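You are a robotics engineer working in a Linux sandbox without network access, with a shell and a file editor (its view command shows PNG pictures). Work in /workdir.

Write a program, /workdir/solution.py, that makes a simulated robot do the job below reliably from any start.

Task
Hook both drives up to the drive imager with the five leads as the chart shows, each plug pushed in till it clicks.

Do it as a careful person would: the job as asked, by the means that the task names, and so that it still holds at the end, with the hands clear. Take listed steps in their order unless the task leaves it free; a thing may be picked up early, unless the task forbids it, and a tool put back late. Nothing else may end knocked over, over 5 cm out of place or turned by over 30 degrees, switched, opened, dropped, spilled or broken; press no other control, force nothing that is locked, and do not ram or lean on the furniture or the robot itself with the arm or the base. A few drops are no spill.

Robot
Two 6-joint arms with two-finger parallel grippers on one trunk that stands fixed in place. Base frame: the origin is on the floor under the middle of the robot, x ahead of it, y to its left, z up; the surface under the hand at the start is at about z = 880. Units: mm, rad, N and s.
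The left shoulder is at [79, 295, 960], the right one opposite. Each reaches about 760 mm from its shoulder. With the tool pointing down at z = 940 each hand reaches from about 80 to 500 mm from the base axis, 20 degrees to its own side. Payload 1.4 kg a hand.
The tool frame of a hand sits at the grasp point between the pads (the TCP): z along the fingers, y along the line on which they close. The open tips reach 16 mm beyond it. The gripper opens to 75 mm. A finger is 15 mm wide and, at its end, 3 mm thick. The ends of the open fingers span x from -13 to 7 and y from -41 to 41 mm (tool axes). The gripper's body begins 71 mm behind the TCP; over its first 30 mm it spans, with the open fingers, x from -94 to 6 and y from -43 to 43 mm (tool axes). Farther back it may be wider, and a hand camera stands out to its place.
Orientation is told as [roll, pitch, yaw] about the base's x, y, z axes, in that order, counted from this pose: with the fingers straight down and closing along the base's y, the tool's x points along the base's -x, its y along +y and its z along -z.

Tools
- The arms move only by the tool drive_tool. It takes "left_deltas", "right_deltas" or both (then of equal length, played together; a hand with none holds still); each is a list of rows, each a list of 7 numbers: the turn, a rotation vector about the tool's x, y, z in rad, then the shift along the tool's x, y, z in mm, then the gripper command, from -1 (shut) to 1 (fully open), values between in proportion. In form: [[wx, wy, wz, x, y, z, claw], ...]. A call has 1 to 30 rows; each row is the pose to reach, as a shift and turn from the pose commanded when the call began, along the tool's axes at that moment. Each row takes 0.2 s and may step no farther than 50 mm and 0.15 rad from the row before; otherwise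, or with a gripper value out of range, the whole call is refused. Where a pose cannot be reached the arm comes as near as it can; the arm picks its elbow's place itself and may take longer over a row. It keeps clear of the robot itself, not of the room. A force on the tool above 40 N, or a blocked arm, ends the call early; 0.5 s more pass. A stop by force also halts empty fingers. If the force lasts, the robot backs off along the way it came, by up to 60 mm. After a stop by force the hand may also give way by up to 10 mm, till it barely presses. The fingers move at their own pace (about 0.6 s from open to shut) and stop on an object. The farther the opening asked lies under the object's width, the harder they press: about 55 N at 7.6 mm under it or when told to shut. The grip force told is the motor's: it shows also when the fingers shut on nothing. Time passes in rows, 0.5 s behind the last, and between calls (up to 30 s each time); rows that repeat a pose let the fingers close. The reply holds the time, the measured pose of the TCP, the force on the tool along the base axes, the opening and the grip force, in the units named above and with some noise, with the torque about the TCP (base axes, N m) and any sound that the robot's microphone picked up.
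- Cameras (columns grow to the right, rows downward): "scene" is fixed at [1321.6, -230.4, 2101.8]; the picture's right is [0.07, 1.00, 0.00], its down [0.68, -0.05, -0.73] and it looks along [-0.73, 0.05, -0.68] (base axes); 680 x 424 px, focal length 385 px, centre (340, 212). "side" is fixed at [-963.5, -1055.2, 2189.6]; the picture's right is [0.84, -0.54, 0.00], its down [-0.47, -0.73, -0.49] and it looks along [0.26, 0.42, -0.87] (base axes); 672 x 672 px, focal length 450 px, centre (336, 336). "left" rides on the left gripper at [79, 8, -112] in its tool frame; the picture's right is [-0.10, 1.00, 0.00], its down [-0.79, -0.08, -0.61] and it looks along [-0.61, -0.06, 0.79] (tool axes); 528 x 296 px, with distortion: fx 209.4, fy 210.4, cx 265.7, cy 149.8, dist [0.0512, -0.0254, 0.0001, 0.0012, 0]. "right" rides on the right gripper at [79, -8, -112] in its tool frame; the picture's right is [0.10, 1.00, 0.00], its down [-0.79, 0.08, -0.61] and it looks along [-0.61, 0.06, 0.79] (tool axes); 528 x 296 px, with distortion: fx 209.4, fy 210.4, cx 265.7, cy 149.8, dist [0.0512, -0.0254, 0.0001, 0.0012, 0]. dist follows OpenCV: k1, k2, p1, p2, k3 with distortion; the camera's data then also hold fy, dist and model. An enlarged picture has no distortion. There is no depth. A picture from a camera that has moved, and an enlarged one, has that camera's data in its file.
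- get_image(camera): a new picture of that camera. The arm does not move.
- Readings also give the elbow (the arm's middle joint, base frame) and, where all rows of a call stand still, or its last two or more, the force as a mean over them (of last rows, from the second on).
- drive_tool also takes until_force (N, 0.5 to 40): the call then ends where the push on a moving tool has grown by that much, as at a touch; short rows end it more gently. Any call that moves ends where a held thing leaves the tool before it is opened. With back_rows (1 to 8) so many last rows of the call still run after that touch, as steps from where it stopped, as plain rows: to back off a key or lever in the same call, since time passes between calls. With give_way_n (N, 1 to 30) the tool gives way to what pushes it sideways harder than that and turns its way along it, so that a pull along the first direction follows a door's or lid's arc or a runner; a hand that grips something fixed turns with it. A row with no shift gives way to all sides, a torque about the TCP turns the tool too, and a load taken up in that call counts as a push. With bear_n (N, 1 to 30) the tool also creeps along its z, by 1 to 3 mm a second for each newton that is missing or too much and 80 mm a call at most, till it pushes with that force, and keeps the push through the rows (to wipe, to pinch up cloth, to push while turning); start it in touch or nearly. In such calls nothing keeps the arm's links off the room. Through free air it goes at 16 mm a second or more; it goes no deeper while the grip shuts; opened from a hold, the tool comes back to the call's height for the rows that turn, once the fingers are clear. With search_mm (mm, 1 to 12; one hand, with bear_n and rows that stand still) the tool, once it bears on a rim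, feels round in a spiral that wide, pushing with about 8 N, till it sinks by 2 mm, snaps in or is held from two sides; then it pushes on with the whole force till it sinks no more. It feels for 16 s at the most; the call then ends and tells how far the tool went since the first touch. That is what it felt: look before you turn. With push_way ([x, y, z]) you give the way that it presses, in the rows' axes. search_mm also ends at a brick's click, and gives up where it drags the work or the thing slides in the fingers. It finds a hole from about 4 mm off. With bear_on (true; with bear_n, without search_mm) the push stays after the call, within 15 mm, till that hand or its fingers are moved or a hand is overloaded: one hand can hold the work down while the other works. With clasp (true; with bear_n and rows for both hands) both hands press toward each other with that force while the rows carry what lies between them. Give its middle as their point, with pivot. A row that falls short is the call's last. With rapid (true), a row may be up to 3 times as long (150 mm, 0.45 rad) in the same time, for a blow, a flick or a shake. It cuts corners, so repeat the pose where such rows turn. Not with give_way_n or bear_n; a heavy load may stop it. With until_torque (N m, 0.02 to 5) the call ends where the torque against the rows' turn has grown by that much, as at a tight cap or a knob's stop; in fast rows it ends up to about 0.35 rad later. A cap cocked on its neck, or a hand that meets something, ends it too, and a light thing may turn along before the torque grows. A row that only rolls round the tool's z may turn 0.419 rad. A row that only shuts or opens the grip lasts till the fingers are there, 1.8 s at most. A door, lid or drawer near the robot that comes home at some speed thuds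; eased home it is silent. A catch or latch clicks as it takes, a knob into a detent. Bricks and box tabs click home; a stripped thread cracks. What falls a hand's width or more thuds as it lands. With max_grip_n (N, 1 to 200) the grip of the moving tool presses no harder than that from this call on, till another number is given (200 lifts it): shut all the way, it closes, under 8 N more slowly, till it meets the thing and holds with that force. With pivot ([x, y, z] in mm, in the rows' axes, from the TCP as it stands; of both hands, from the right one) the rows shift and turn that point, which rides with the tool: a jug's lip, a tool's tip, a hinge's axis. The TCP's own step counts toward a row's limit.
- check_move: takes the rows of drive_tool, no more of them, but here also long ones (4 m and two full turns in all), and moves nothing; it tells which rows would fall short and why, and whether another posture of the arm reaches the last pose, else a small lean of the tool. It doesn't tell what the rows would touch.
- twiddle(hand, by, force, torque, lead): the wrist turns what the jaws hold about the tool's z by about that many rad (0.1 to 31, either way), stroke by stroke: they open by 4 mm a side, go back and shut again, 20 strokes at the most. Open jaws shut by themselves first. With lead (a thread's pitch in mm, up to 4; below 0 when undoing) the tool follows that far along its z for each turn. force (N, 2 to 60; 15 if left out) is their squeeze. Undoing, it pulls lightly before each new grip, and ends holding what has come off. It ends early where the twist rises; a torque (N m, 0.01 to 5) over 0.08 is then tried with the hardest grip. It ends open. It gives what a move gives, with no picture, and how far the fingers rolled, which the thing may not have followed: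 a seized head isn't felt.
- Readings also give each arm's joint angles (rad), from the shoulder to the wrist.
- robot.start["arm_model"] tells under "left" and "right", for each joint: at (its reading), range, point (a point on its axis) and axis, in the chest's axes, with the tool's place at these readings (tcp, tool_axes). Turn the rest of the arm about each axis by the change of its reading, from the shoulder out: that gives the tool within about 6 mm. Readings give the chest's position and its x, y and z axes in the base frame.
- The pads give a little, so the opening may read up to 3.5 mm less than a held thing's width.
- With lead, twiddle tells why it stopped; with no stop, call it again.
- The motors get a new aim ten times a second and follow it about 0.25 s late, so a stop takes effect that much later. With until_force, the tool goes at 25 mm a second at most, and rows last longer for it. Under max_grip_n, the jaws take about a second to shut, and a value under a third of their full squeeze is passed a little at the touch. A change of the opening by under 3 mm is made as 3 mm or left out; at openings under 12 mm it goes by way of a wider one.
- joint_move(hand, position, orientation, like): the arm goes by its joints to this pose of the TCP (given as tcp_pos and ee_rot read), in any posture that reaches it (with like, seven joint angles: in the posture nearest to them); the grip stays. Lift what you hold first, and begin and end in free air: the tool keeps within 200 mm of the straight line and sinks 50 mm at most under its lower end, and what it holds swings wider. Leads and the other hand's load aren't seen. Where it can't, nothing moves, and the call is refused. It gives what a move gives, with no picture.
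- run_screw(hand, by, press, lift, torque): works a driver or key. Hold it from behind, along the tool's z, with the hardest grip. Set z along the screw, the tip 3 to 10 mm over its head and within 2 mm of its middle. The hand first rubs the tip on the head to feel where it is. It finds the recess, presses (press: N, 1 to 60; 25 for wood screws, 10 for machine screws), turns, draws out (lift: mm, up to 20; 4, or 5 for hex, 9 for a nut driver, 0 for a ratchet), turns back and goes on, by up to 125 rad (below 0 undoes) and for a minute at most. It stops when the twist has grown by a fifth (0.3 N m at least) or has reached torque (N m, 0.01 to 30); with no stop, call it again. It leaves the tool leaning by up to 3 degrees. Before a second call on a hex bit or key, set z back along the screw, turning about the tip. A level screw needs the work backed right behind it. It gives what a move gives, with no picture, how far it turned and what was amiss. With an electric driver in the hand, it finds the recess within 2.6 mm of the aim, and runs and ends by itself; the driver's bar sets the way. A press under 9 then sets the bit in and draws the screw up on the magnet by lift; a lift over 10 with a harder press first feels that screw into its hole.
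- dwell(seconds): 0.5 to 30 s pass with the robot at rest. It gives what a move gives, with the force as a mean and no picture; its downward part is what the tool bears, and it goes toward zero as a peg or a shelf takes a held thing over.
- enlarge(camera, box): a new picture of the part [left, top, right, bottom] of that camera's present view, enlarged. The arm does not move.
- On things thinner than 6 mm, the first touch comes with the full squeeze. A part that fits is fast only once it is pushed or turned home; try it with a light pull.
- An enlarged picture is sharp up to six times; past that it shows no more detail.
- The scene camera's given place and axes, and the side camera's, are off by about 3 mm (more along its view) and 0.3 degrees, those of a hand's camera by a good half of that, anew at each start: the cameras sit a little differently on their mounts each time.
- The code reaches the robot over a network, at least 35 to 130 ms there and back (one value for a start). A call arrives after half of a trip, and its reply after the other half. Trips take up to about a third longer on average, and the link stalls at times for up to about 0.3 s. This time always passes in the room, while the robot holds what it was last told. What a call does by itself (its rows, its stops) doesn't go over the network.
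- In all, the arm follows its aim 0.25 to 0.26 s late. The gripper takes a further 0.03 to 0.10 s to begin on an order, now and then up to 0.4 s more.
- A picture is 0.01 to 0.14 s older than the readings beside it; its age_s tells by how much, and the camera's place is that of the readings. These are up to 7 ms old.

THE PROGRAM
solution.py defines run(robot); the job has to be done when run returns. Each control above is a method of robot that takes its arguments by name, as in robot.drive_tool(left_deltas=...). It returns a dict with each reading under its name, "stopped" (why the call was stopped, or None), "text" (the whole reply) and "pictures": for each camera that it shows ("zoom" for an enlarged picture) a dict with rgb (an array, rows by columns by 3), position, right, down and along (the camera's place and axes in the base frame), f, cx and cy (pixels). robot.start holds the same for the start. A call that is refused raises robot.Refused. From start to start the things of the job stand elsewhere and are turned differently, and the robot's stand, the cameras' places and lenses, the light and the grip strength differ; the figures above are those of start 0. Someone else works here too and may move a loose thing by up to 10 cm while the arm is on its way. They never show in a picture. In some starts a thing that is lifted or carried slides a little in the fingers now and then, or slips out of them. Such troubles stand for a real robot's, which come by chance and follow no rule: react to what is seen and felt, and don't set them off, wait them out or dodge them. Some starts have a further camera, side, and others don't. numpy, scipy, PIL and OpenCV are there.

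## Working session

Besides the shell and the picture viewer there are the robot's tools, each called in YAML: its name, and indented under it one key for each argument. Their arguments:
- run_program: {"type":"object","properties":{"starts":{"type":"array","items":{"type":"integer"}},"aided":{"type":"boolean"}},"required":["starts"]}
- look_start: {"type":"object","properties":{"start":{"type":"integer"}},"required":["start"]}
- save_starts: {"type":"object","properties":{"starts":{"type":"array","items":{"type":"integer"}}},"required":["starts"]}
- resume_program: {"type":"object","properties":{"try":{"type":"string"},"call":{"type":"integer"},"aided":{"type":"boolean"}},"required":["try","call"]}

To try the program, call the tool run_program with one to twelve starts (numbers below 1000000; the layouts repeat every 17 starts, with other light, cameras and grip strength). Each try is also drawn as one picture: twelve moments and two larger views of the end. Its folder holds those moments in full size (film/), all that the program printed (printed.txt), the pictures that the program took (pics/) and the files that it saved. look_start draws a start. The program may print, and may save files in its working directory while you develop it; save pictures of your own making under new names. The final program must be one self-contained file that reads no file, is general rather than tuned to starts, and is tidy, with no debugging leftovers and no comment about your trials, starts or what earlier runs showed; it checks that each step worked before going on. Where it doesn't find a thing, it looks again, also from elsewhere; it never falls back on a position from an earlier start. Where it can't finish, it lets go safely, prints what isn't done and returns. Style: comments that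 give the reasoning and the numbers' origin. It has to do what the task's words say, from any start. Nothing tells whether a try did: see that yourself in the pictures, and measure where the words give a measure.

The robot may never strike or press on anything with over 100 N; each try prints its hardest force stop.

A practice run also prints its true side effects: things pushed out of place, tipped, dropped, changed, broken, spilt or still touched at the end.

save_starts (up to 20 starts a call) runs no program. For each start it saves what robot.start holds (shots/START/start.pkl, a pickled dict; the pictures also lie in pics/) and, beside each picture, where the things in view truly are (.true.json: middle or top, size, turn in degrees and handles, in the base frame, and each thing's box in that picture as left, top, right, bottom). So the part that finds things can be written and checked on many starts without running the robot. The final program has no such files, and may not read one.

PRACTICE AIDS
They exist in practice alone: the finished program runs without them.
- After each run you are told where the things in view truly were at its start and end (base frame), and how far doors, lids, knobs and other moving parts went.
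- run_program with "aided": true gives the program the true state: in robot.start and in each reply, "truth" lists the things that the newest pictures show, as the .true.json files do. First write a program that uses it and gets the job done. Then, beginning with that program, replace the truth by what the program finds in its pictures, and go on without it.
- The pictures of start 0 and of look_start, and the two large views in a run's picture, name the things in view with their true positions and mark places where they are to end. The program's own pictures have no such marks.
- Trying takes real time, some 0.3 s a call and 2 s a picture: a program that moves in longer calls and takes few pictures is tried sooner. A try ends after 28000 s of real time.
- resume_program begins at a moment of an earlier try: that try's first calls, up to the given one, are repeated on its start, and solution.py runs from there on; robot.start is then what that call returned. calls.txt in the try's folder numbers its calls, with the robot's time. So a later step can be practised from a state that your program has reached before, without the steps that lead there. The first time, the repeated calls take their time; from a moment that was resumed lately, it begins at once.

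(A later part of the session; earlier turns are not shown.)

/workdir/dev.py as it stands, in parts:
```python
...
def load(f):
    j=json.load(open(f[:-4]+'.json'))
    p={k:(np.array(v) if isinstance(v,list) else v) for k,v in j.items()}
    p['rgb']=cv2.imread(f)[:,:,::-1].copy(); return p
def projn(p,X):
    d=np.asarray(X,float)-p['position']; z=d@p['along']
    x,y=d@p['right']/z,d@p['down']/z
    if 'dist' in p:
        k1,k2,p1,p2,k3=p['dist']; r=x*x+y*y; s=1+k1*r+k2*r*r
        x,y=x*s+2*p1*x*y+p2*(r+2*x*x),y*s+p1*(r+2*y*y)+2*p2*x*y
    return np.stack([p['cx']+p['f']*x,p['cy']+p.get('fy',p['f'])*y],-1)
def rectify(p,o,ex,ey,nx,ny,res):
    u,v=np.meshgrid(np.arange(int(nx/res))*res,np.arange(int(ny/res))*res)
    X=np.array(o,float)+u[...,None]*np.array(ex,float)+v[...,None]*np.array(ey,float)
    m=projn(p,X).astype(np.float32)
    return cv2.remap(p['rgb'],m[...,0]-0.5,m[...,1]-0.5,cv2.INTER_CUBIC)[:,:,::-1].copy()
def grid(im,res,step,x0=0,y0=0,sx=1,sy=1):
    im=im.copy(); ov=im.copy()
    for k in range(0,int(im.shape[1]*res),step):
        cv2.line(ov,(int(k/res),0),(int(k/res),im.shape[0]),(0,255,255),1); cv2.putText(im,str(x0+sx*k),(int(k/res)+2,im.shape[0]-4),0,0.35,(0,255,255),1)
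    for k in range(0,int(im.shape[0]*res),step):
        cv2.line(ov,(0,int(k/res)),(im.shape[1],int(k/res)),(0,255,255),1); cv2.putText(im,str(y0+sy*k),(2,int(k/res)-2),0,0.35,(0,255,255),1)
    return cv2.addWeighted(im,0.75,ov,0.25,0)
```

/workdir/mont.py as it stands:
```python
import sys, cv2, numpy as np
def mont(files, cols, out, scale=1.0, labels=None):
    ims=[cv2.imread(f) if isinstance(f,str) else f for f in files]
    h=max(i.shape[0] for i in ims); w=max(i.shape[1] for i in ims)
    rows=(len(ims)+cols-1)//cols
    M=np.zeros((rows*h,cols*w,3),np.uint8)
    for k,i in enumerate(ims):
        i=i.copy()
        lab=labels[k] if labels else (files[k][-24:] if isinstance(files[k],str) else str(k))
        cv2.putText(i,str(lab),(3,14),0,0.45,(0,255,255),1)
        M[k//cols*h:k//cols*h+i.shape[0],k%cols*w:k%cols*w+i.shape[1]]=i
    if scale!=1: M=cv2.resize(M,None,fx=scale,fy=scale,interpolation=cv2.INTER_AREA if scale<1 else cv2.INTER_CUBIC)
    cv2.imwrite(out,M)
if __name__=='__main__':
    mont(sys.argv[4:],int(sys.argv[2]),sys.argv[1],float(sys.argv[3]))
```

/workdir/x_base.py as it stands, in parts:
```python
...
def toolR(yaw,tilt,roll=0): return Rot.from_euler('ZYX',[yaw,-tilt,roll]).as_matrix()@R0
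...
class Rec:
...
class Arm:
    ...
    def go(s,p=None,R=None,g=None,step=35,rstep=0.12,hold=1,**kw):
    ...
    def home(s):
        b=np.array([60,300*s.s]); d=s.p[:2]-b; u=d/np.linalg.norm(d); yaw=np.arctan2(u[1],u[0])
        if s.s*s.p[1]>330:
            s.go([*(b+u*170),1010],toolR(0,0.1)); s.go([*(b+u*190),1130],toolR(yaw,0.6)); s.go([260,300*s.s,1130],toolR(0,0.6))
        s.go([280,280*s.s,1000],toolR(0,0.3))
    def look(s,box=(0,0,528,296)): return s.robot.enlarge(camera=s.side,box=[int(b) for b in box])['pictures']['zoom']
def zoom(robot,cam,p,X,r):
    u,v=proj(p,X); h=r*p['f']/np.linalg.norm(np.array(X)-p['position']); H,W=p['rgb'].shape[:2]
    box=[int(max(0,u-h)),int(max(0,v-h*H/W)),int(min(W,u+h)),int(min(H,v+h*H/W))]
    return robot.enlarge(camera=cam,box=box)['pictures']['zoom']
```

```bash
cd /workdir; d=$(ls -d runs/* | tail -1); echo $d; ls $d; head -32 $d/log.txt | cut -c1-200; tail -60 $d/log.txt | cut -c9-70;  cd $d/pics; python3 /workdir/mont.py /workdir/v/a.png 4 0.9 $(ls *zoom.png)
```

```text
runs/005_start2
calls.txt
film
film.png
log.txt
pics
printed.txt
rec.jsonl
solution.py
left go [ 280.  280. 1000.] err [-1.8  2.1 -2.8] [ 0.2  0.2 -0.1] F [0.5, 0.2, 0.9] w 74.9 None 2.0 dq [-0.007 -0.004  0.013 -0.007  0.001 -0.008]
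right go [ 280. -280. 1000.] err [ 2.8 -0.2  0.2] [ 0.1 -0.1 -0.4] F [0.8, 1.0, 0.3] w 74.9 None 3.4 dq [-0.003  0.012 -0.008 -0.006  0.     0.003]
left go [540. 200. 880.] err [-0.4  2.   1.4] [-0.2  0.2  0.1] F [-4.3, 2.6, 0.7] w 74.9 None 5.9 dq [-0.006 -0.002 -0.007  0.012 -0.006 -0.   ]
left go [500. 200. 850.] err [-0.8  0.1  2.7] [-0.2  0.   0. ] F [-0.6, 0.7, -0.4] w 74.9 None 7.4 dq [-0.002 -0.006 -0.002  0.009 -0.003  0.002]
left go [560. 200. 910.] err [1.  0.3 2.6] [ 0.1 -0.4  0.1] F [-1.1, 0.3, 0.3] w 74.9 None 9.2 dq [ 0.001 -0.002 -0.004 -0.003  0.004  0.   ]
left go [540. 130. 880.] err [-1.2  0.  -0.8] [ 0.2  0.2 -0. ] F [1.5, 0.2, 0.1] w 74.9 None 10.6 dq [ 0.002  0.001 -0.001  0.004  0.003  0.001]
left go [500. 130. 850.] err [-1.2  1.5  0.3] [-0.1 -0.  -0.1] F [-1.5, 0.3, 0.7] w 74.9 None 12.1 dq [-0.003 -0.006  0.01  -0.005 -0.001 -0.003]
left go [560. 130. 910.] err [-1.7  0.2  0.7] [-0.3 -0.6  0.2] F [-0.5, 0.7, -0.7] w 74.9 None 13.9 dq [ 0.002 -0.015  0.027 -0.022  0.001  0.007]
left go [540.  30. 880.] err [-1.   1.   4.8] [-0.1 -0.1  0. ] F [0.0, -0.2, 1.0] w 74.9 None 15.5 dq [-0.003 -0.01  -0.004  0.012 -0.001 -0.002]
left go [500.  30. 850.] err [ 0.6 -0.1  3.9] [-0.1 -0.1  0.2] F [-1.4, 1.0, 0.5] w 74.9 None 16.9 dq [-0.001 -0.003 -0.009  0.01   0.001  0.001]
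left go [560.  30. 910.] err [ 0.1 -2.1  4. ] [-0.2 -0.4 -0.1] F [0.6, -0.7, 1.2] w 74.9 None 18.8 dq [ 0.002  0.001 -0.013  0.006  0.001  0.   ]
left go [540. -50. 880.] err [-0.5 -1.   1.4] [-0.3 -0.1 -0. ] F [-3.4, 2.9, -0.9] w 74.9 None 20.2 dq [-0.    -0.002 -0.004  0.001 -0.004  0.001]
left go [500. -50. 850.] err [ 1.3 -0.1  2.6] [-0.2 -0.4  0.2] F [-3.6, 2.9, 0.4] w 74.9 None 21.6 dq [-0.003 -0.004  0.    -0.005  0.001  0.   ]
UNREACHABLE [560. -50. 910.] [0.64758324 1.23268724 0.24       1.10616496 1.79120109 0.33364044] 526.699514513964
left go [ 300.  280. 1000.] err [-0.8 -0.7  1.3] [0.1 0.1 0.2] F [2.1, -2.1, 1.6] w 74.9 None 24.9 dq [ 0.003  0.    -0.005  0.005  0.003  0.007]
right go [540. -60. 880.] err [ 0.8 -0.5  0.4] [0.2 0.2 0.3] F [-1.9, -0.8, 0.2] w 74.9 None 27.8 dq [-0.005  0.003 -0.007  0.003 -0.01  -0.004]
right go [500. -60. 850.] err [ 2.1  1.2 -1.2] [ 0.1 -0.5 -0.2] F [1.6, 0.8, 0.6] w 74.9 None 29.3 dq [ 0.     0.007 -0.003 -0.013  0.005  0.003]
right go [560. -60. 910.] err [1.  2.9 0.5] [-0.1 -0.3  0.3] F [-6.1, -3.8, -1.8] w 74.9 None 31.1 dq [ 0.003  0.008 -0.014  0.001  0.002 -0.003]
right go [ 540. -140.  880.] err [ 3.3 -0.2 -1.3] [-0.4 -0.1 -0.4] F [1.5, 0.0, 0.2] w 74.9 None 32.5 dq [ 0.     0.017 -0.02   0.006  0.009  0.001]
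right go [ 500. -140.  850.] err [0.9 2.1 2. ] [-0.  -0.2 -0.3] F [-0.5, -0.3, -0.5] w 74.9 None 33.9 dq [ 0.005  0.001 -0.008  0.004  0.007  0.008]
right go [ 560. -140.  910.] err [-2.4 -0.8  2.1] [ 0.1 -0.4  0.4] F [-0.9, 0.0, 0.1] w 74.9 None 35.8 dq [-0.    -0.018  0.024 -0.017 -0.003 -0.006]
right go [ 540. -220.  880.] err [ 1.2 -0.1  1.2] [-0.1  0.1 -0.5] F [1.3, 0.2, -0.4] w 74.9 None 37.2 dq [ 0.     0.005 -0.013  0.011  0.008  0.006]
right go [ 500. -220.  850.] err [0.7 3.2 0.2] [ 0.  -0.1 -0.2] F [-1.5, 1.3, 0.2] w 74.9 None 38.6 dq [ 0.009  0.005 -0.006  0.001  0.007  0.011]
right go [ 560. -220.  910.] err [ 0.7 -1.9  3.3] [ 0.  -0.4 -0.1] F [4.4, 2.0, 0.9] w 74.9 None 40.6 dq [-0.004 -0.004 -0.004  0.003  0.    -0.002]
right go [ 540. -300.  880.] err [-0.2 -2.8 -5.3] [ 0.   0.2 -0.5] F [-0.4, 0.7, 0.1] w 74.9 None 42.1 dq [-0.005  0.013  0.002 -0.011  0.003  0.002]
right go [ 500. -300.  850.] err [ 1.3  0.  -0.7] [ 0.1 -0.1 -0. ] F [0.7, -0.9, 0.3] w 74.9 None 43.5 dq [-0.001  0.006 -0.004 -0.003 -0.002  0.002]
right go [ 560. -300.  910.] err [-1.3 -3.   1. ] [ 0.2 -0.3  0.2] F [-1.9, -0.7, -1.0] w 74.9 None 45.3 dq [-0.008 -0.007  0.01  -0.01  -0.008 -0.008]
right go [ 300. -280. 1000.] err [-1.1 -1.8  0.6] [-0.4  0.  -0.4] F [0.0, -0.2, -0.8] w 74.9 None 47.8 dq [-0.002 -0.002  0.     0.003  0.008  0.004]
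left go [460. 100. 810.] err [2.2 2.9 0.6] [-0.4 -0.1  0.1] F [-0.6, -0.1, -0.1] w 14.6 None 50.3 dq [-0.012 -0.    -0.    -0.005 -0.009 -0.006]
left go [460.  100.5 810. ] err [2.2 2.5 0.7] [-0.5 -0.1  0.1] F [-0.2, 0.3, -0.3] w 14.6 None 51.3 dq [-0.011  0.001 -0.002 -0.004 -0.008 -0.005]
left go [460. 101. 810.] err [1.7 1.3 0.7] [-0.4 -0.   0.1] F [-1.3, 1.0, -0.6] w 14.6 None 52.3 dq [-0.008  0.001 -0.003 -0.001 -0.008 -0.002]
left go [460.  101.5 810. ] err [1.7 0.8 0.7] [-0.4 -0.   0.1] F [-0.4, 0.2, -0.1] w 14.6 None 53.2 dq [-0.007  0.002 -0.005 -0.001 -0.007 -0.001]
[460.  100.5 810. ] err [2.2 2.5 0.7] [-0.5 -0.1  0.1] F [-0.2
[460. 101. 810.] err [1.7 1.3 0.7] [-0.4 -0.   0.1] F [-1.3, 1
[460.  101.5 810. ] err [1.7 0.8 0.7] [-0.4 -0.   0.1] F [-0.4
[460. 102. 810.] err [1.9 0.8 0.8] [-0.4 -0.   0.1] F [0.2, -0
[460.  102.5 810. ] err [1.2 0.2 0.3] [-0.4  0.1  0.1] F [1.0,
[460. 103. 810.] err [ 1.2 -0.3  0.3] [-0.4  0.1  0.1] F [-0.5
[460.  102.5 810. ] err [1.2 0.2 0.3] [-0.4  0.1  0.1] F [1.4,
[460. 102. 810.] err [0.5 0.  0.3] [-0.4  0.1  0.1] F [0.3, 0.
[460.  101.5 810. ] err [ 0.5 -0.3  0.2] [-0.4  0.1  0.1] F [-
[460. 101. 810.] err [0.5 0.2 0.2] [-0.4  0.1  0.1] F [0.0, 0.
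[460.  100.5 810. ] err [0.5 0.3 0.6] [-0.4  0.1  0.1] F [-1.4
[460. 100. 810.] err [ 0.1 -0.7  1.2] [-0.4  0.1 -0. ] F [0.6,
[460.   99.5 810. ] err [ 0.1 -0.2  1.3] [-0.4  0.1 -0. ] F [-
[460.  99. 810.] err [0.1 0.2 1.3] [-0.4  0.1 -0. ] F [1.0, 0.
[460.   98.5 810. ] err [0.1 0.7 1.2] [-0.4  0.1 -0. ] F [-1.6
[460.  98. 810.] err [0.5 0.3 1.1] [-0.4  0.1 -0. ] F [-1.1, 1
[460.   98.5 810. ] err [0.6 0.  1.1] [-0.4  0.1  0.1] F [-0.3
[460.  99. 810.] err [ 0.6 -0.5  1.1] [-0.4  0.1  0.1] F [-0.9
[460.   99.5 810. ] err [ 0.4 -1.1  1.2] [-0.4  0.1 -0. ] F [-
[460. 100. 810.] err [ 0.2 -1.1  0.5] [-0.3  0.2  0.2] F [1.5,
[460.  100.  810.5] err [ 0.4 -0.6  0. ] [-0.3  0.2  0.2] F [-
[460. 100. 811.] err [ 0.6 -0.1 -0.5] [-0.3  0.2  0.2] F [0.1,
[460.  100.  811.5] err [ 0.6 -0.1 -1. ] [-0.3  0.2  0.2] F [1
[460. 100. 812.] err [-0.5  0.  -1.7] [-0.2  0.4  0.1] F [0.4,
[460.  100.  812.5] err [-0.8 -0.1 -1.7] [-0.2  0.4  0.1] F [0
[460. 100. 813.] err [-0.7 -0.3 -1.8] [-0.2  0.4  0.1] F [0.5,
[460.  100.  812.5] err [-0.8 -0.3 -1.6] [-0.2  0.4  0.1] F [0
[460. 100. 812.] err [-0.6  0.2 -0.9] [-0.2  0.4  0.1] F [-0.4
[460.  100.  811.5] err [-0.5  0.1 -0.5] [-0.2  0.4  0.1] F [-
[460. 100. 811.] err [-0.7 -0.5 -0.1] [-0.2  0.4  0.1] F [-0.7
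[460.  100.  810.5] err [-0.6 -0.3  0.4] [-0.2  0.4  0.1] F [-
[460. 100. 810.] err [-0.1 -0.1  0.6] [-0.3  0.2  0.2] F [0.9,
[460.  100.  809.5] err [ 0.2 -0.8  0.8] [-0.4  0.1  0.1] F [0
[460. 100. 809.] err [ 0.2 -0.5  1.3] [-0.4  0.1  0.1] F [0.0,
[460.  100.  808.5] err [ 0.1 -0.5  1.8] [-0.4  0.1  0.1] F [0
[460. 100. 808.] err [ 0.5 -0.3  2.2] [-0.4 -0.   0.2] F [0.1,
[460.  100.  808.5] err [ 0.5 -0.3  1.6] [-0.4  0.1  0.2] F [0
[460. 100. 809.] err [0.  0.  0.7] [-0.4  0.1  0.2] F [-1.0, 0
[460.  100.  809.5] err [-0.3 -0.4  0.3] [-0.3  0.1  0.2] F [-
[460. 100. 810.] err [-0.4  0.  -0.1] [-0.3  0.2  0.2] F [0.5,
[460.5 100.  810. ] err [-0.7  0.5 -0.1] [-0.3  0.2  0.2] F [-
[461. 100. 810.] err [-0.2 -0.1  1.1] [-0.3  0.1  0.2] F [-0.3
[461.5 100.  810. ] err [ 0.9 -1.1  2. ] [-0.4 -0.   0.2] F [-
[462. 100. 810.] err [ 1.  -0.9  2.3] [-0.4 -0.   0.2] F [-0.6
[462.5 100.  810. ] err [ 0.5 -0.9  2.3] [-0.4 -0.   0.2] F [-
[463. 100. 810.] err [ 0.9 -1.   2.3] [-0.4 -0.1  0.2] F [-1.0
[462.5 100.  810. ] err [ 1.3 -1.2  2.4] [-0.4 -0.1  0.2] F [-
[462. 100. 810.] err [ 1.7 -1.4  2.3] [-0.4 -0.2  0.2] F [-0.4
[461.5 100.  810. ] err [ 0.4 -0.3  0.7] [-0.3  0.2  0.2] F [0
[461. 100. 810.] err [-0.3  0.1 -0.8] [-0.2  0.3  0.1] F [-0.1
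[460.5 100.  810. ] err [ 0.  -0.3 -0.7] [-0.2  0.3  0.1] F [0
[460. 100. 810.] err [ 0.1 -1.1 -0.9] [-0.2  0.3  0. ] F [0.0,
[459.5 100.  810. ] err [ 0.8 -0.8 -0.9] [-0.2  0.3  0. ] F [0
[459. 100. 810.] err [ 0.   0.1 -1.8] [-0.1  0.5  0.1] F [0.6,
[458.5 100.  810. ] err [ 0.5  0.1 -1.8] [-0.1  0.5  0.1] F [1
[458. 100. 810.] err [ 0.2 -0.6 -2.2] [-0.1  0.3  0.1] F [1.8,
[458.5 100.  810. ] err [-0.3 -0.1 -2.2] [-0.1  0.3  0.1] F [-
[459. 100. 810.] err [-0.8 -0.1 -2.2] [-0.1  0.3  0.1] F [0.3,
[459.5 100.  810. ] err [-0.9  0.3 -2. ] [-0.1  0.2  0.1] F [-
[460. 100. 810.] err [-0.5 -0.5 -1.1] [-0.2  0.1  0. ] F [0.1,
```

View /workdir/v/a.png

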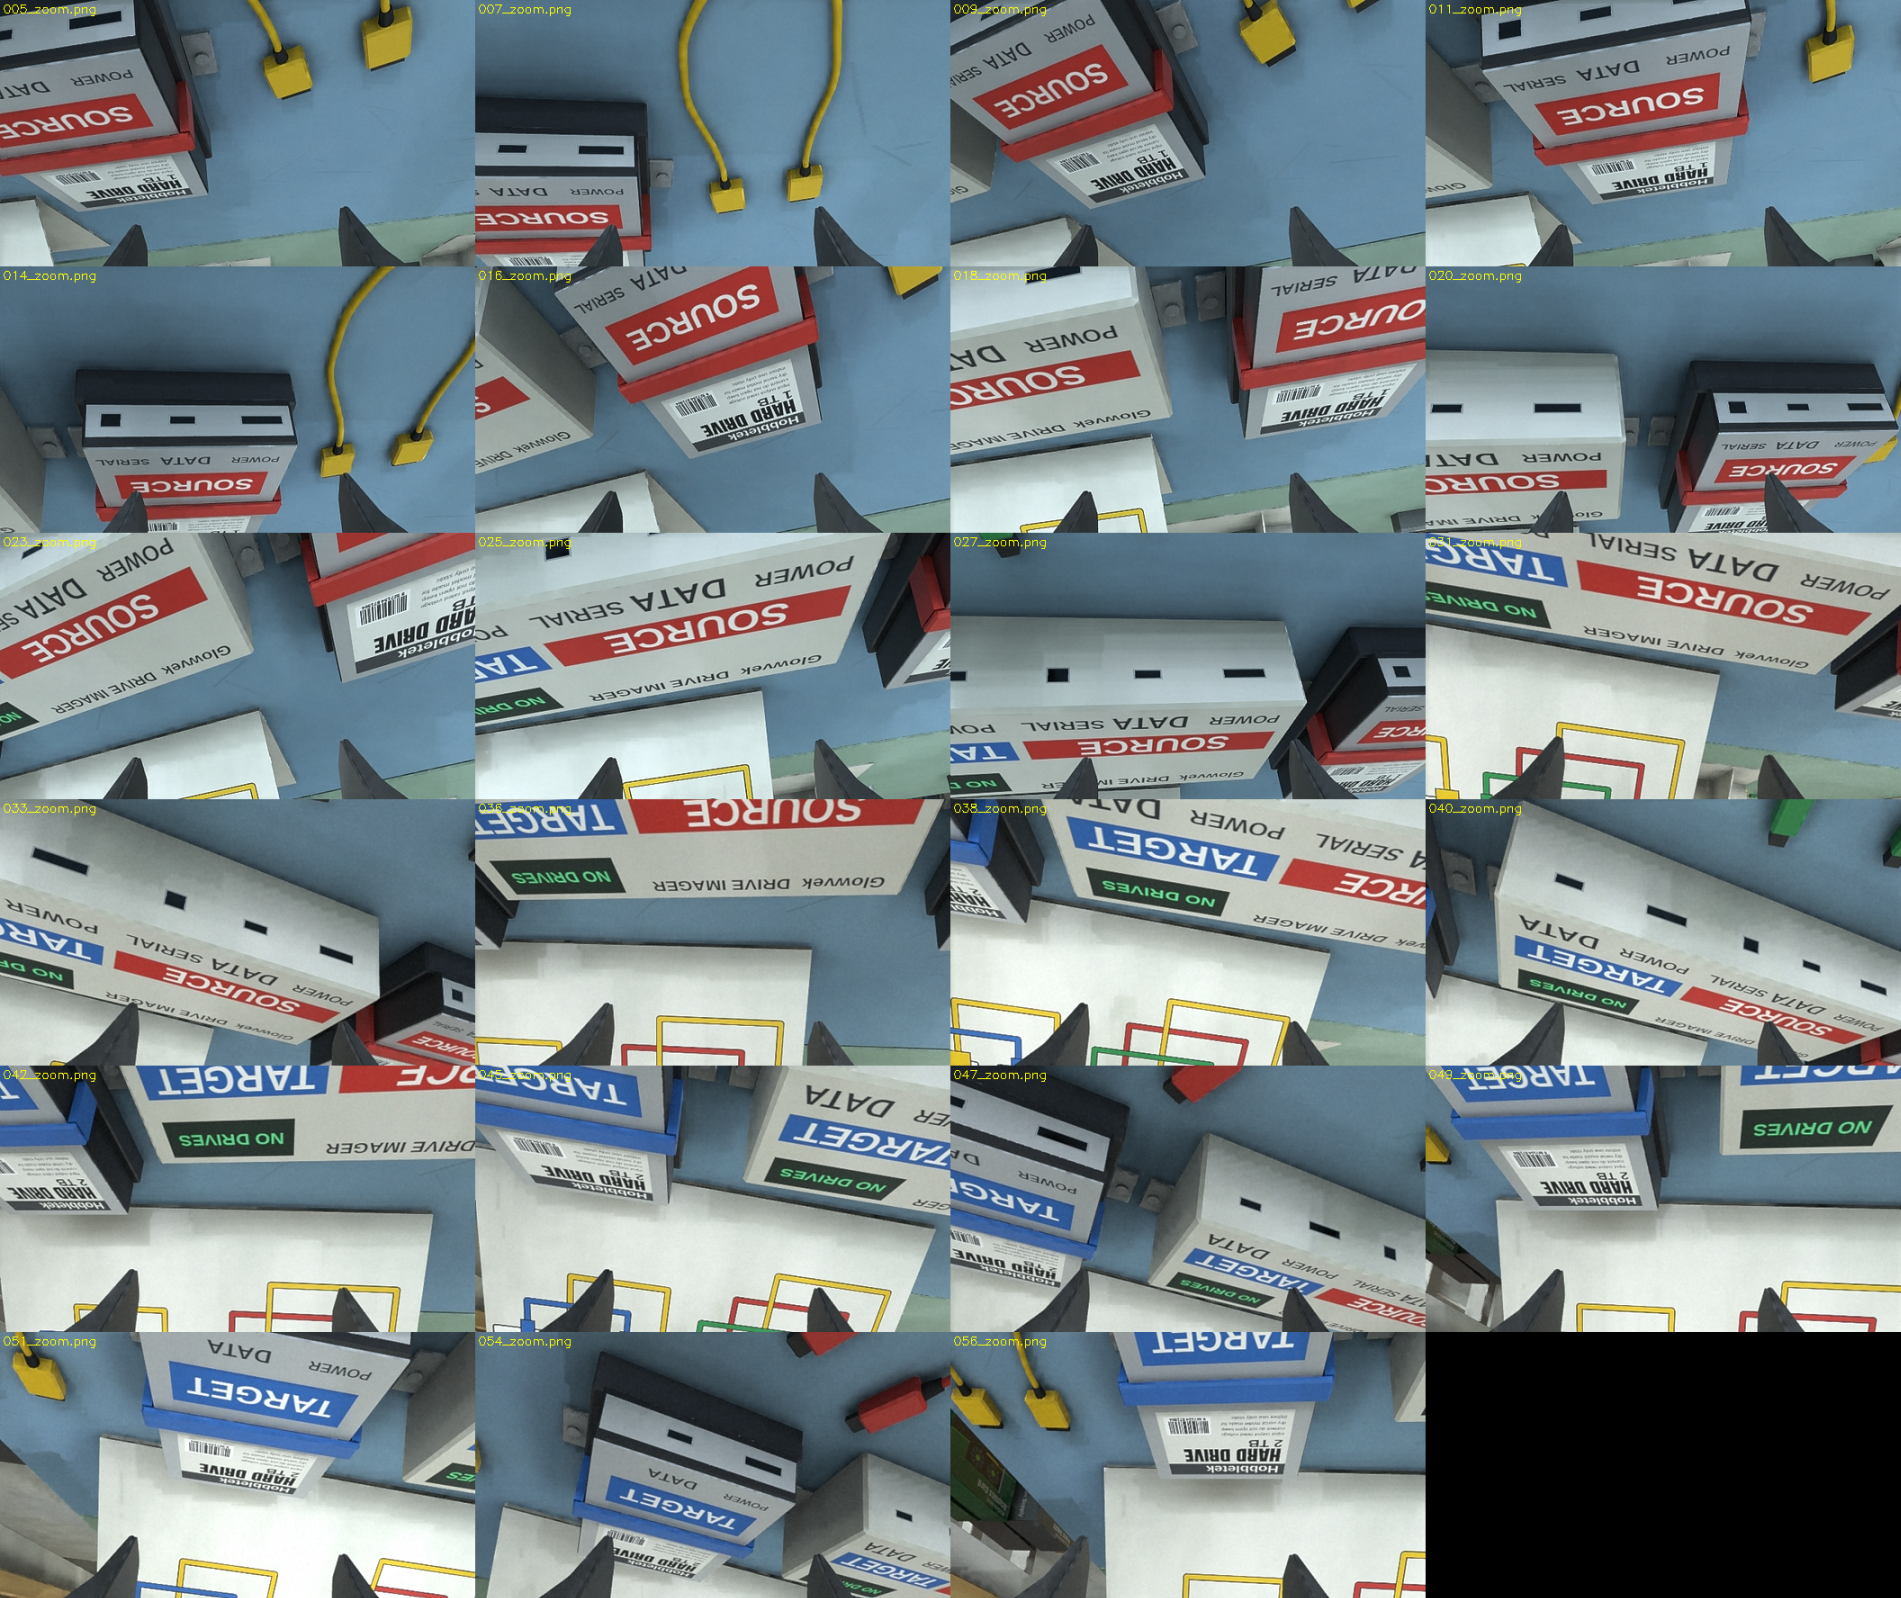

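```bash
cd /workdir; cat > x1.py <<'E'
def run(robot):
    robot=Rec(robot)
    L=Arm(robot,'left'); Rr=Arm(robot,'right'); S=robot.start['pictures']
    L.home(); Rr.home()
    for A,ys in ((L,(130,60,-10)),(Rr,(-60,-140,-220,-300))):
        for y in ys:
            for x,z,t,yaw in ((510,840,0.9,0.1*A.s),(470,870,0.5,0.3),(470,900,0.4,-0.3)):
                if A.go([x,y,z],toolR(yaw,t),1): A.look((132,0,396,148))
        A.go([300,A.s*280,1000],toolR(0,0.3),1)
    for A,X in ((L,(608,270)),(L,(450,66)),(Rr,(467,-72)),(Rr,(483,-245))):
        for yaw,t,d,z in ((0.2,0.5,-15,800),(-0.5,0.35,-10,810)) if X[0]<600 else ((0.2,0.7,-25,790),(-0.4,0.7,-25,790)):
            A.go([A.p[0],A.p[1],850])
            A.go([X[0]+d*np.cos(yaw),X[1]+d*np.sin(yaw),850],toolR(yaw,t),1)
            if A.go([X[0]+d*np.cos(yaw),X[1]+d*np.sin(yaw),z],toolR(yaw,t),1): A.look((164,30,364,142))
        if X[0]==450: A.go([300,A.s*280,1000],toolR(0,0.3),1)
E
cat x_base.py x1.py > solution.py
```

```text
(no output)
```

run_program:
  starts: [2]

```text
start 2: the program ran to its end; ended at 91 s after 79 calls; force stops 0; side effects: none; picture: runs/006_start2/film.png
truly, at the start (base frame, mm): red data lead middle [400.0, -205.0, 743.0]; red data plug middle [495.0, -220.0, 745.0], turned -116.0 degrees; red data plug middle [471.0, -271.0, 745.0], turned -116.0 degrees; yellow power lead middle [520.0, 244.0, 743.0]; yellow power plug middle [601.0, 297.0, 745.0], turned -74.0 degrees; yellow power plug middle [616.0, 243.0, 745.0], turned -74.0 degrees; green serial lead middle [378.0, -95.0, 743.0]; green serial plug middle [460.0, -44.0, 745.0], turned -75.0 degrees; green serial plug middle [474.0, -99.0, 745.0], turned -75.0 degrees; yellow power lead middle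 [559.0, -458.0, 743.0]; yellow power plug middle [654.0, -437.0, 745.0], turned -94.0 degrees; yellow power plug middle [650.0, -493.0, 745.0], turned -94.0 degrees; blue data lead middle [358.0, 52.0, 743.0]; blue data plug middle [445.0, 94.0, 745.0], turned -81.0 degrees; blue data plug middle [454.0, 39.0, 745.0], turned -81.0 degrees; plug-in power module middle [370.0, 473.0, 763.0], turned -90.0 degrees
truly, at the end (base frame, mm): red data lead middle [400.0, -205.0, 743.0]; red data plug middle [495.0, -220.0, 745.0], turned -116.0 degrees; red data plug middle [471.0, -271.0, 745.0], turned -116.0 degrees; yellow power lead middle [520.0, 244.0, 743.0]; yellow power plug middle [601.0, 297.0, 745.0], turned -74.0 degrees; yellow power plug middle [616.0, 243.0, 745.0], turned -74.0 degrees; green serial lead middle [378.0, -95.0, 743.0]; green serial plug middle [460.0, -44.0, 745.0], turned -75.0 degrees; green serial plug middle [474.0, -99.0, 745.0], turned -75.0 degrees; yellow power lead middle [559.0, -458.0, 743.0]; yellow power plug middle [654.0, -437.0, 745.0], turned -94.0 degrees; yellow power plug middle [650.0, -493.0, 745.0], turned -94.0 degrees; blue data lead middle [358.0, 52.0, 743.0]; blue data plug middle [445.0, 94.0, 745.0], turned -81.0 degrees; blue data plug middle [454.0, 39.0, 745.0], turned -81.0 degrees; plug-in power module middle [370.0, 473.0, 763.0], turned -90.0 degrees
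```

```bash
cd /workdir; d=$(ls -d runs/* | tail -1); echo $d; grep UNR $d/log.txt;  cd $d/pics; python3 /workdir/mont.py /workdir/v/a.png 5 0.75 $(ls *zoom.png)
```

```text
runs/006_start2
```

View /workdir/v/a.png

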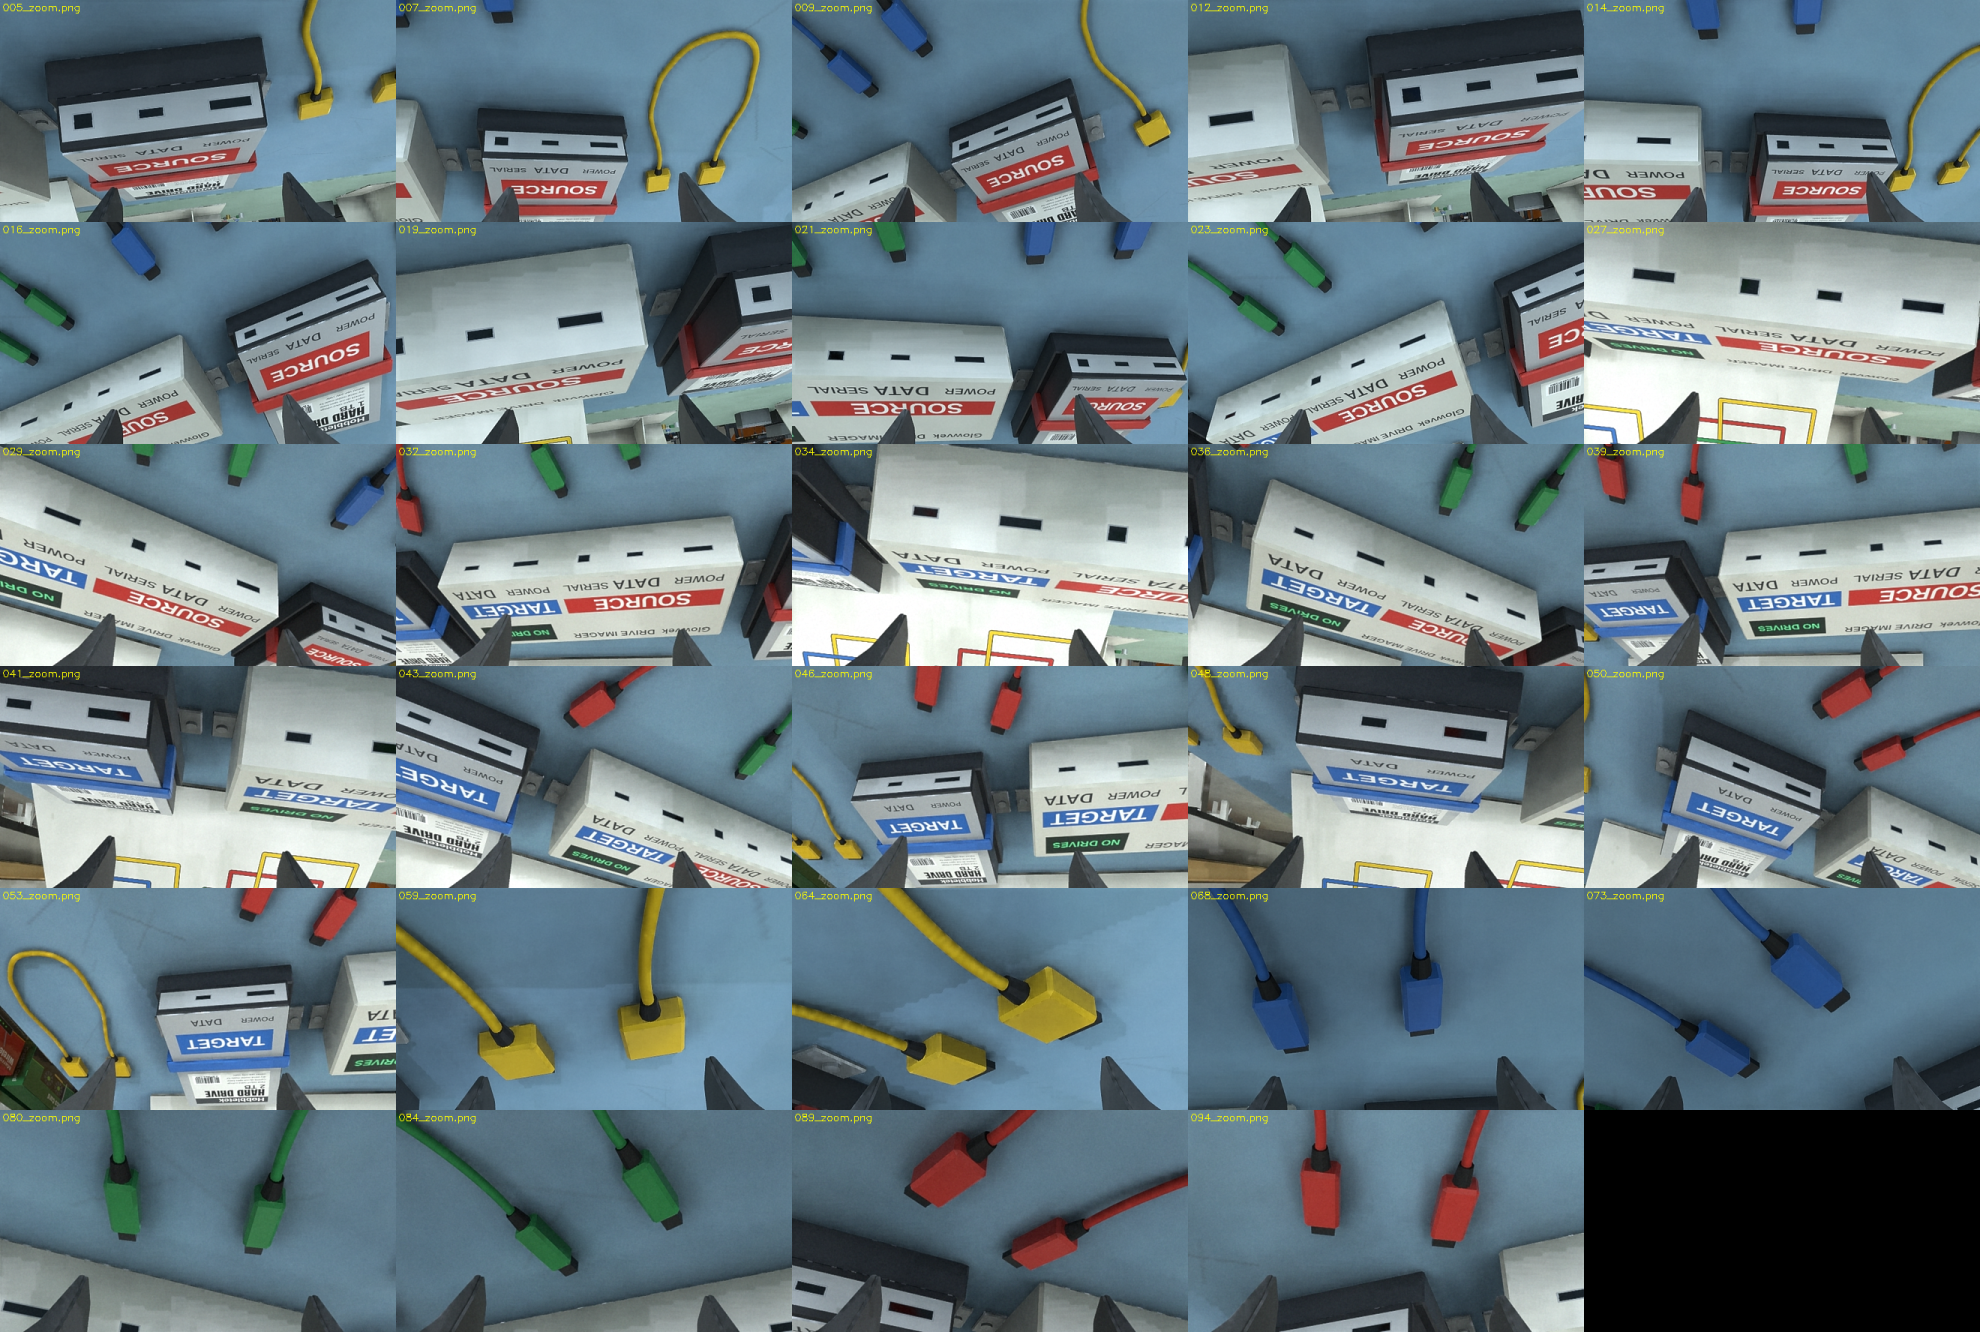

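```bash
cd /workdir; cat > sfm.py <<'E'
from dev import *
from scipy.optimize import least_squares
from scipy.sparse import lil_matrix
from scipy.spatial.transform import Rotation as Rot
fs=sorted(glob.glob('runs/006_start2/pics/*zoom.png'))[:21]+sorted(glob.glob('runs/005_start2/pics/*zoom.png'))
P=[load(f) for f in fs]
# reference: the side camera's top view, rectified onto the labels' plane
ref=load('runs/004_start2/pics/008_zoom.png')
top=rectify(ref,[750,300,783],[0,-1,0],[-1,0,0],700,300,0.4)
sift=cv2.SIFT_create(contrastThreshold=0.03)
k0,d0=sift.detectAndCompute(cv2.cvtColor(top,cv2.COLOR_BGR2GRAY),None)
out={}
for f,p in zip(fs,P):
    im=rectify(p,[750,300,783],[0,-1,0],[-1,0,0],700,300,0.4)
    k,d=sift.detectAndCompute(cv2.cvtColor(im,cv2.COLOR_BGR2GRAY),None)
    m=[a for a,b in cv2.BFMatcher().knnMatch(d,d0,k=2) if a.distance<0.85*b.distance and np.hypot(*np.subtract(k[a.queryIdx].pt,k0[a.trainIdx].pt))<90]
    if len(m)<12: print(f,'few'); continue
    W=lambda pt:[750-pt[1]*0.4,300-pt[0]*0.4,783]
    X=np.array([W(k0[a.trainIdx].pt) for a in m]); uv=projn(p,np.array([W(k[a.queryIdx].pt) for a in m]))
    K=np.array([[p['f'],0,p['cx']],[0,p['f'],p['cy']],[0,0,1]])
    R=np.array([p['right'],p['down'],p['along']])
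    ok,rv,tv,inl=cv2.solvePnPRansac(X,uv,K,None,cv2.Rodrigues(R)[0],(-R@p['position']).reshape(3,1),True,reprojectionError=2,iterationsCount=500)
    if not ok or len(inl)<12: print(f,'fail'); continue
    R2=cv2.Rodrigues(rv)[0]; c=(-R2.T@tv).ravel()
    print(f[5:8],f[-12:-9],len(inl),np.round(c-p['position'],1),np.round(np.degrees(Rot.from_matrix(R2.T@R).as_rotvec()),1))
    q=dict(p,position=c,right=R2[0],down=R2[1],along=R2[2]); out[f]=q
pickle.dump(out,open('sfm.pkl','wb'))
E
python3 sfm.py
```

```text
runs/006_start2/pics/005_zoom.png few
runs/006_start2/pics/007_zoom.png few
runs/006_start2/pics/009_zoom.png fail
runs/006_start2/pics/012_zoom.png few
runs/006_start2/pics/014_zoom.png fail
runs/006_start2/pics/016_zoom.png fail
runs/006_start2/pics/019_zoom.png few
runs/006_start2/pics/021_zoom.png fail
runs/006_start2/pics/023_zoom.png fail
006 027 17 [-3.9 -7.1 -5.6] [-1.9  0.4  3.2]
006 029 22 [ -4.9  -1.  -14. ] [-1.  -2.2  3.4]
006 032 35 [ -7.2  -3.4 -14. ] [-0.7 -1.   3.4]
006 034 21 [-5.6 -3.7 -9.4] [-2.4 -1.1  2.7]
006 036 45 [-0.6 -3.1 -8.6] [-1.1 -1.   3.7]
006 039 49 [-11.6  -4.9 -18.9] [-0.7 -2.6  3.5]
006 041 12 [-11.9  -5.3 -41.8] [ -3.8 -10.9   2.8]
006 043 38 [ -2.1  -3.  -11.5] [-1.5 -2.   3.4]
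006 046 38 [-2.8 -3.5 -7.3] [-2.  -0.1  3.8]
006 048 22 [ -4.6 -10.9  -3.9] [-2.2 -1.1  3.7]
006 050 15 [-11.5  -3.2 -23.4] [-2.6 -6.5  3.4]
006 053 21 [-4.1  0.9 -7.1] [-2.  -0.8  2.1]
runs/005_start2/pics/005_zoom.png few
runs/005_start2/pics/007_zoom.png few
runs/005_start2/pics/009_zoom.png fail
runs/005_start2/pics/011_zoom.png few
runs/005_start2/pics/014_zoom.png few
runs/005_start2/pics/016_zoom.png fail
runs/005_start2/pics/018_zoom.png fail
runs/005_start2/pics/020_zoom.png fail
runs/005_start2/pics/023_zoom.png fail
runs/005_start2/pics/025_zoom.png fail
runs/005_start2/pics/027_zoom.png fail
runs/005_start2/pics/031_zoom.png fail
005 033 20 [ -6.9  -3.  -19.9] [-1.3 -4.   3.7]
005 036 23 [ -9.1  -1.  -16.5] [-1.7 -1.9  3. ]
runs/005_start2/pics/038_zoom.png fail
005 040 21 [ -7.2  -2.8 -18.7] [-1.  -4.2  3. ]
005 042 21 [-10.8  -9.4 -17.5] [-0.9 -2.8  4.1]
runs/005_start2/pics/045_zoom.png fail
005 047 36 [-2.6 -1.3 -7.8] [-2.9 -1.8  3.3]
005 049 14 [-19.1  -9.1 -26. ] [-0.9 -5.7  3.4]
runs/005_start2/pics/051_zoom.png fail
005 054 18 [-0.1 -8.5 -7.9] [-1.3 -2.   3.9]
005 056 23 [ -7.2 -18.2  -9.5] [-0.4 -1.8  4.9]
```

```bash
cd /workdir; python3 - <<'E'
from dev import *
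o=pickle.load(open('sfm.pkl','rb'))
ims=[]
for n,y0 in (('032',50),('036',0),('046',-130),('048',-130)):
    p=o[f'runs/006_start2/pics/{n}_zoom.png']
    ims.append(grid(rectify(p,[527,y0,795],[0,-1,0],[0,0,-1],270,65,0.2),0.2,10,y0,795,-1,-1))
mont(ims,1,'v/a.png')
E
```

```text
(no output)
```

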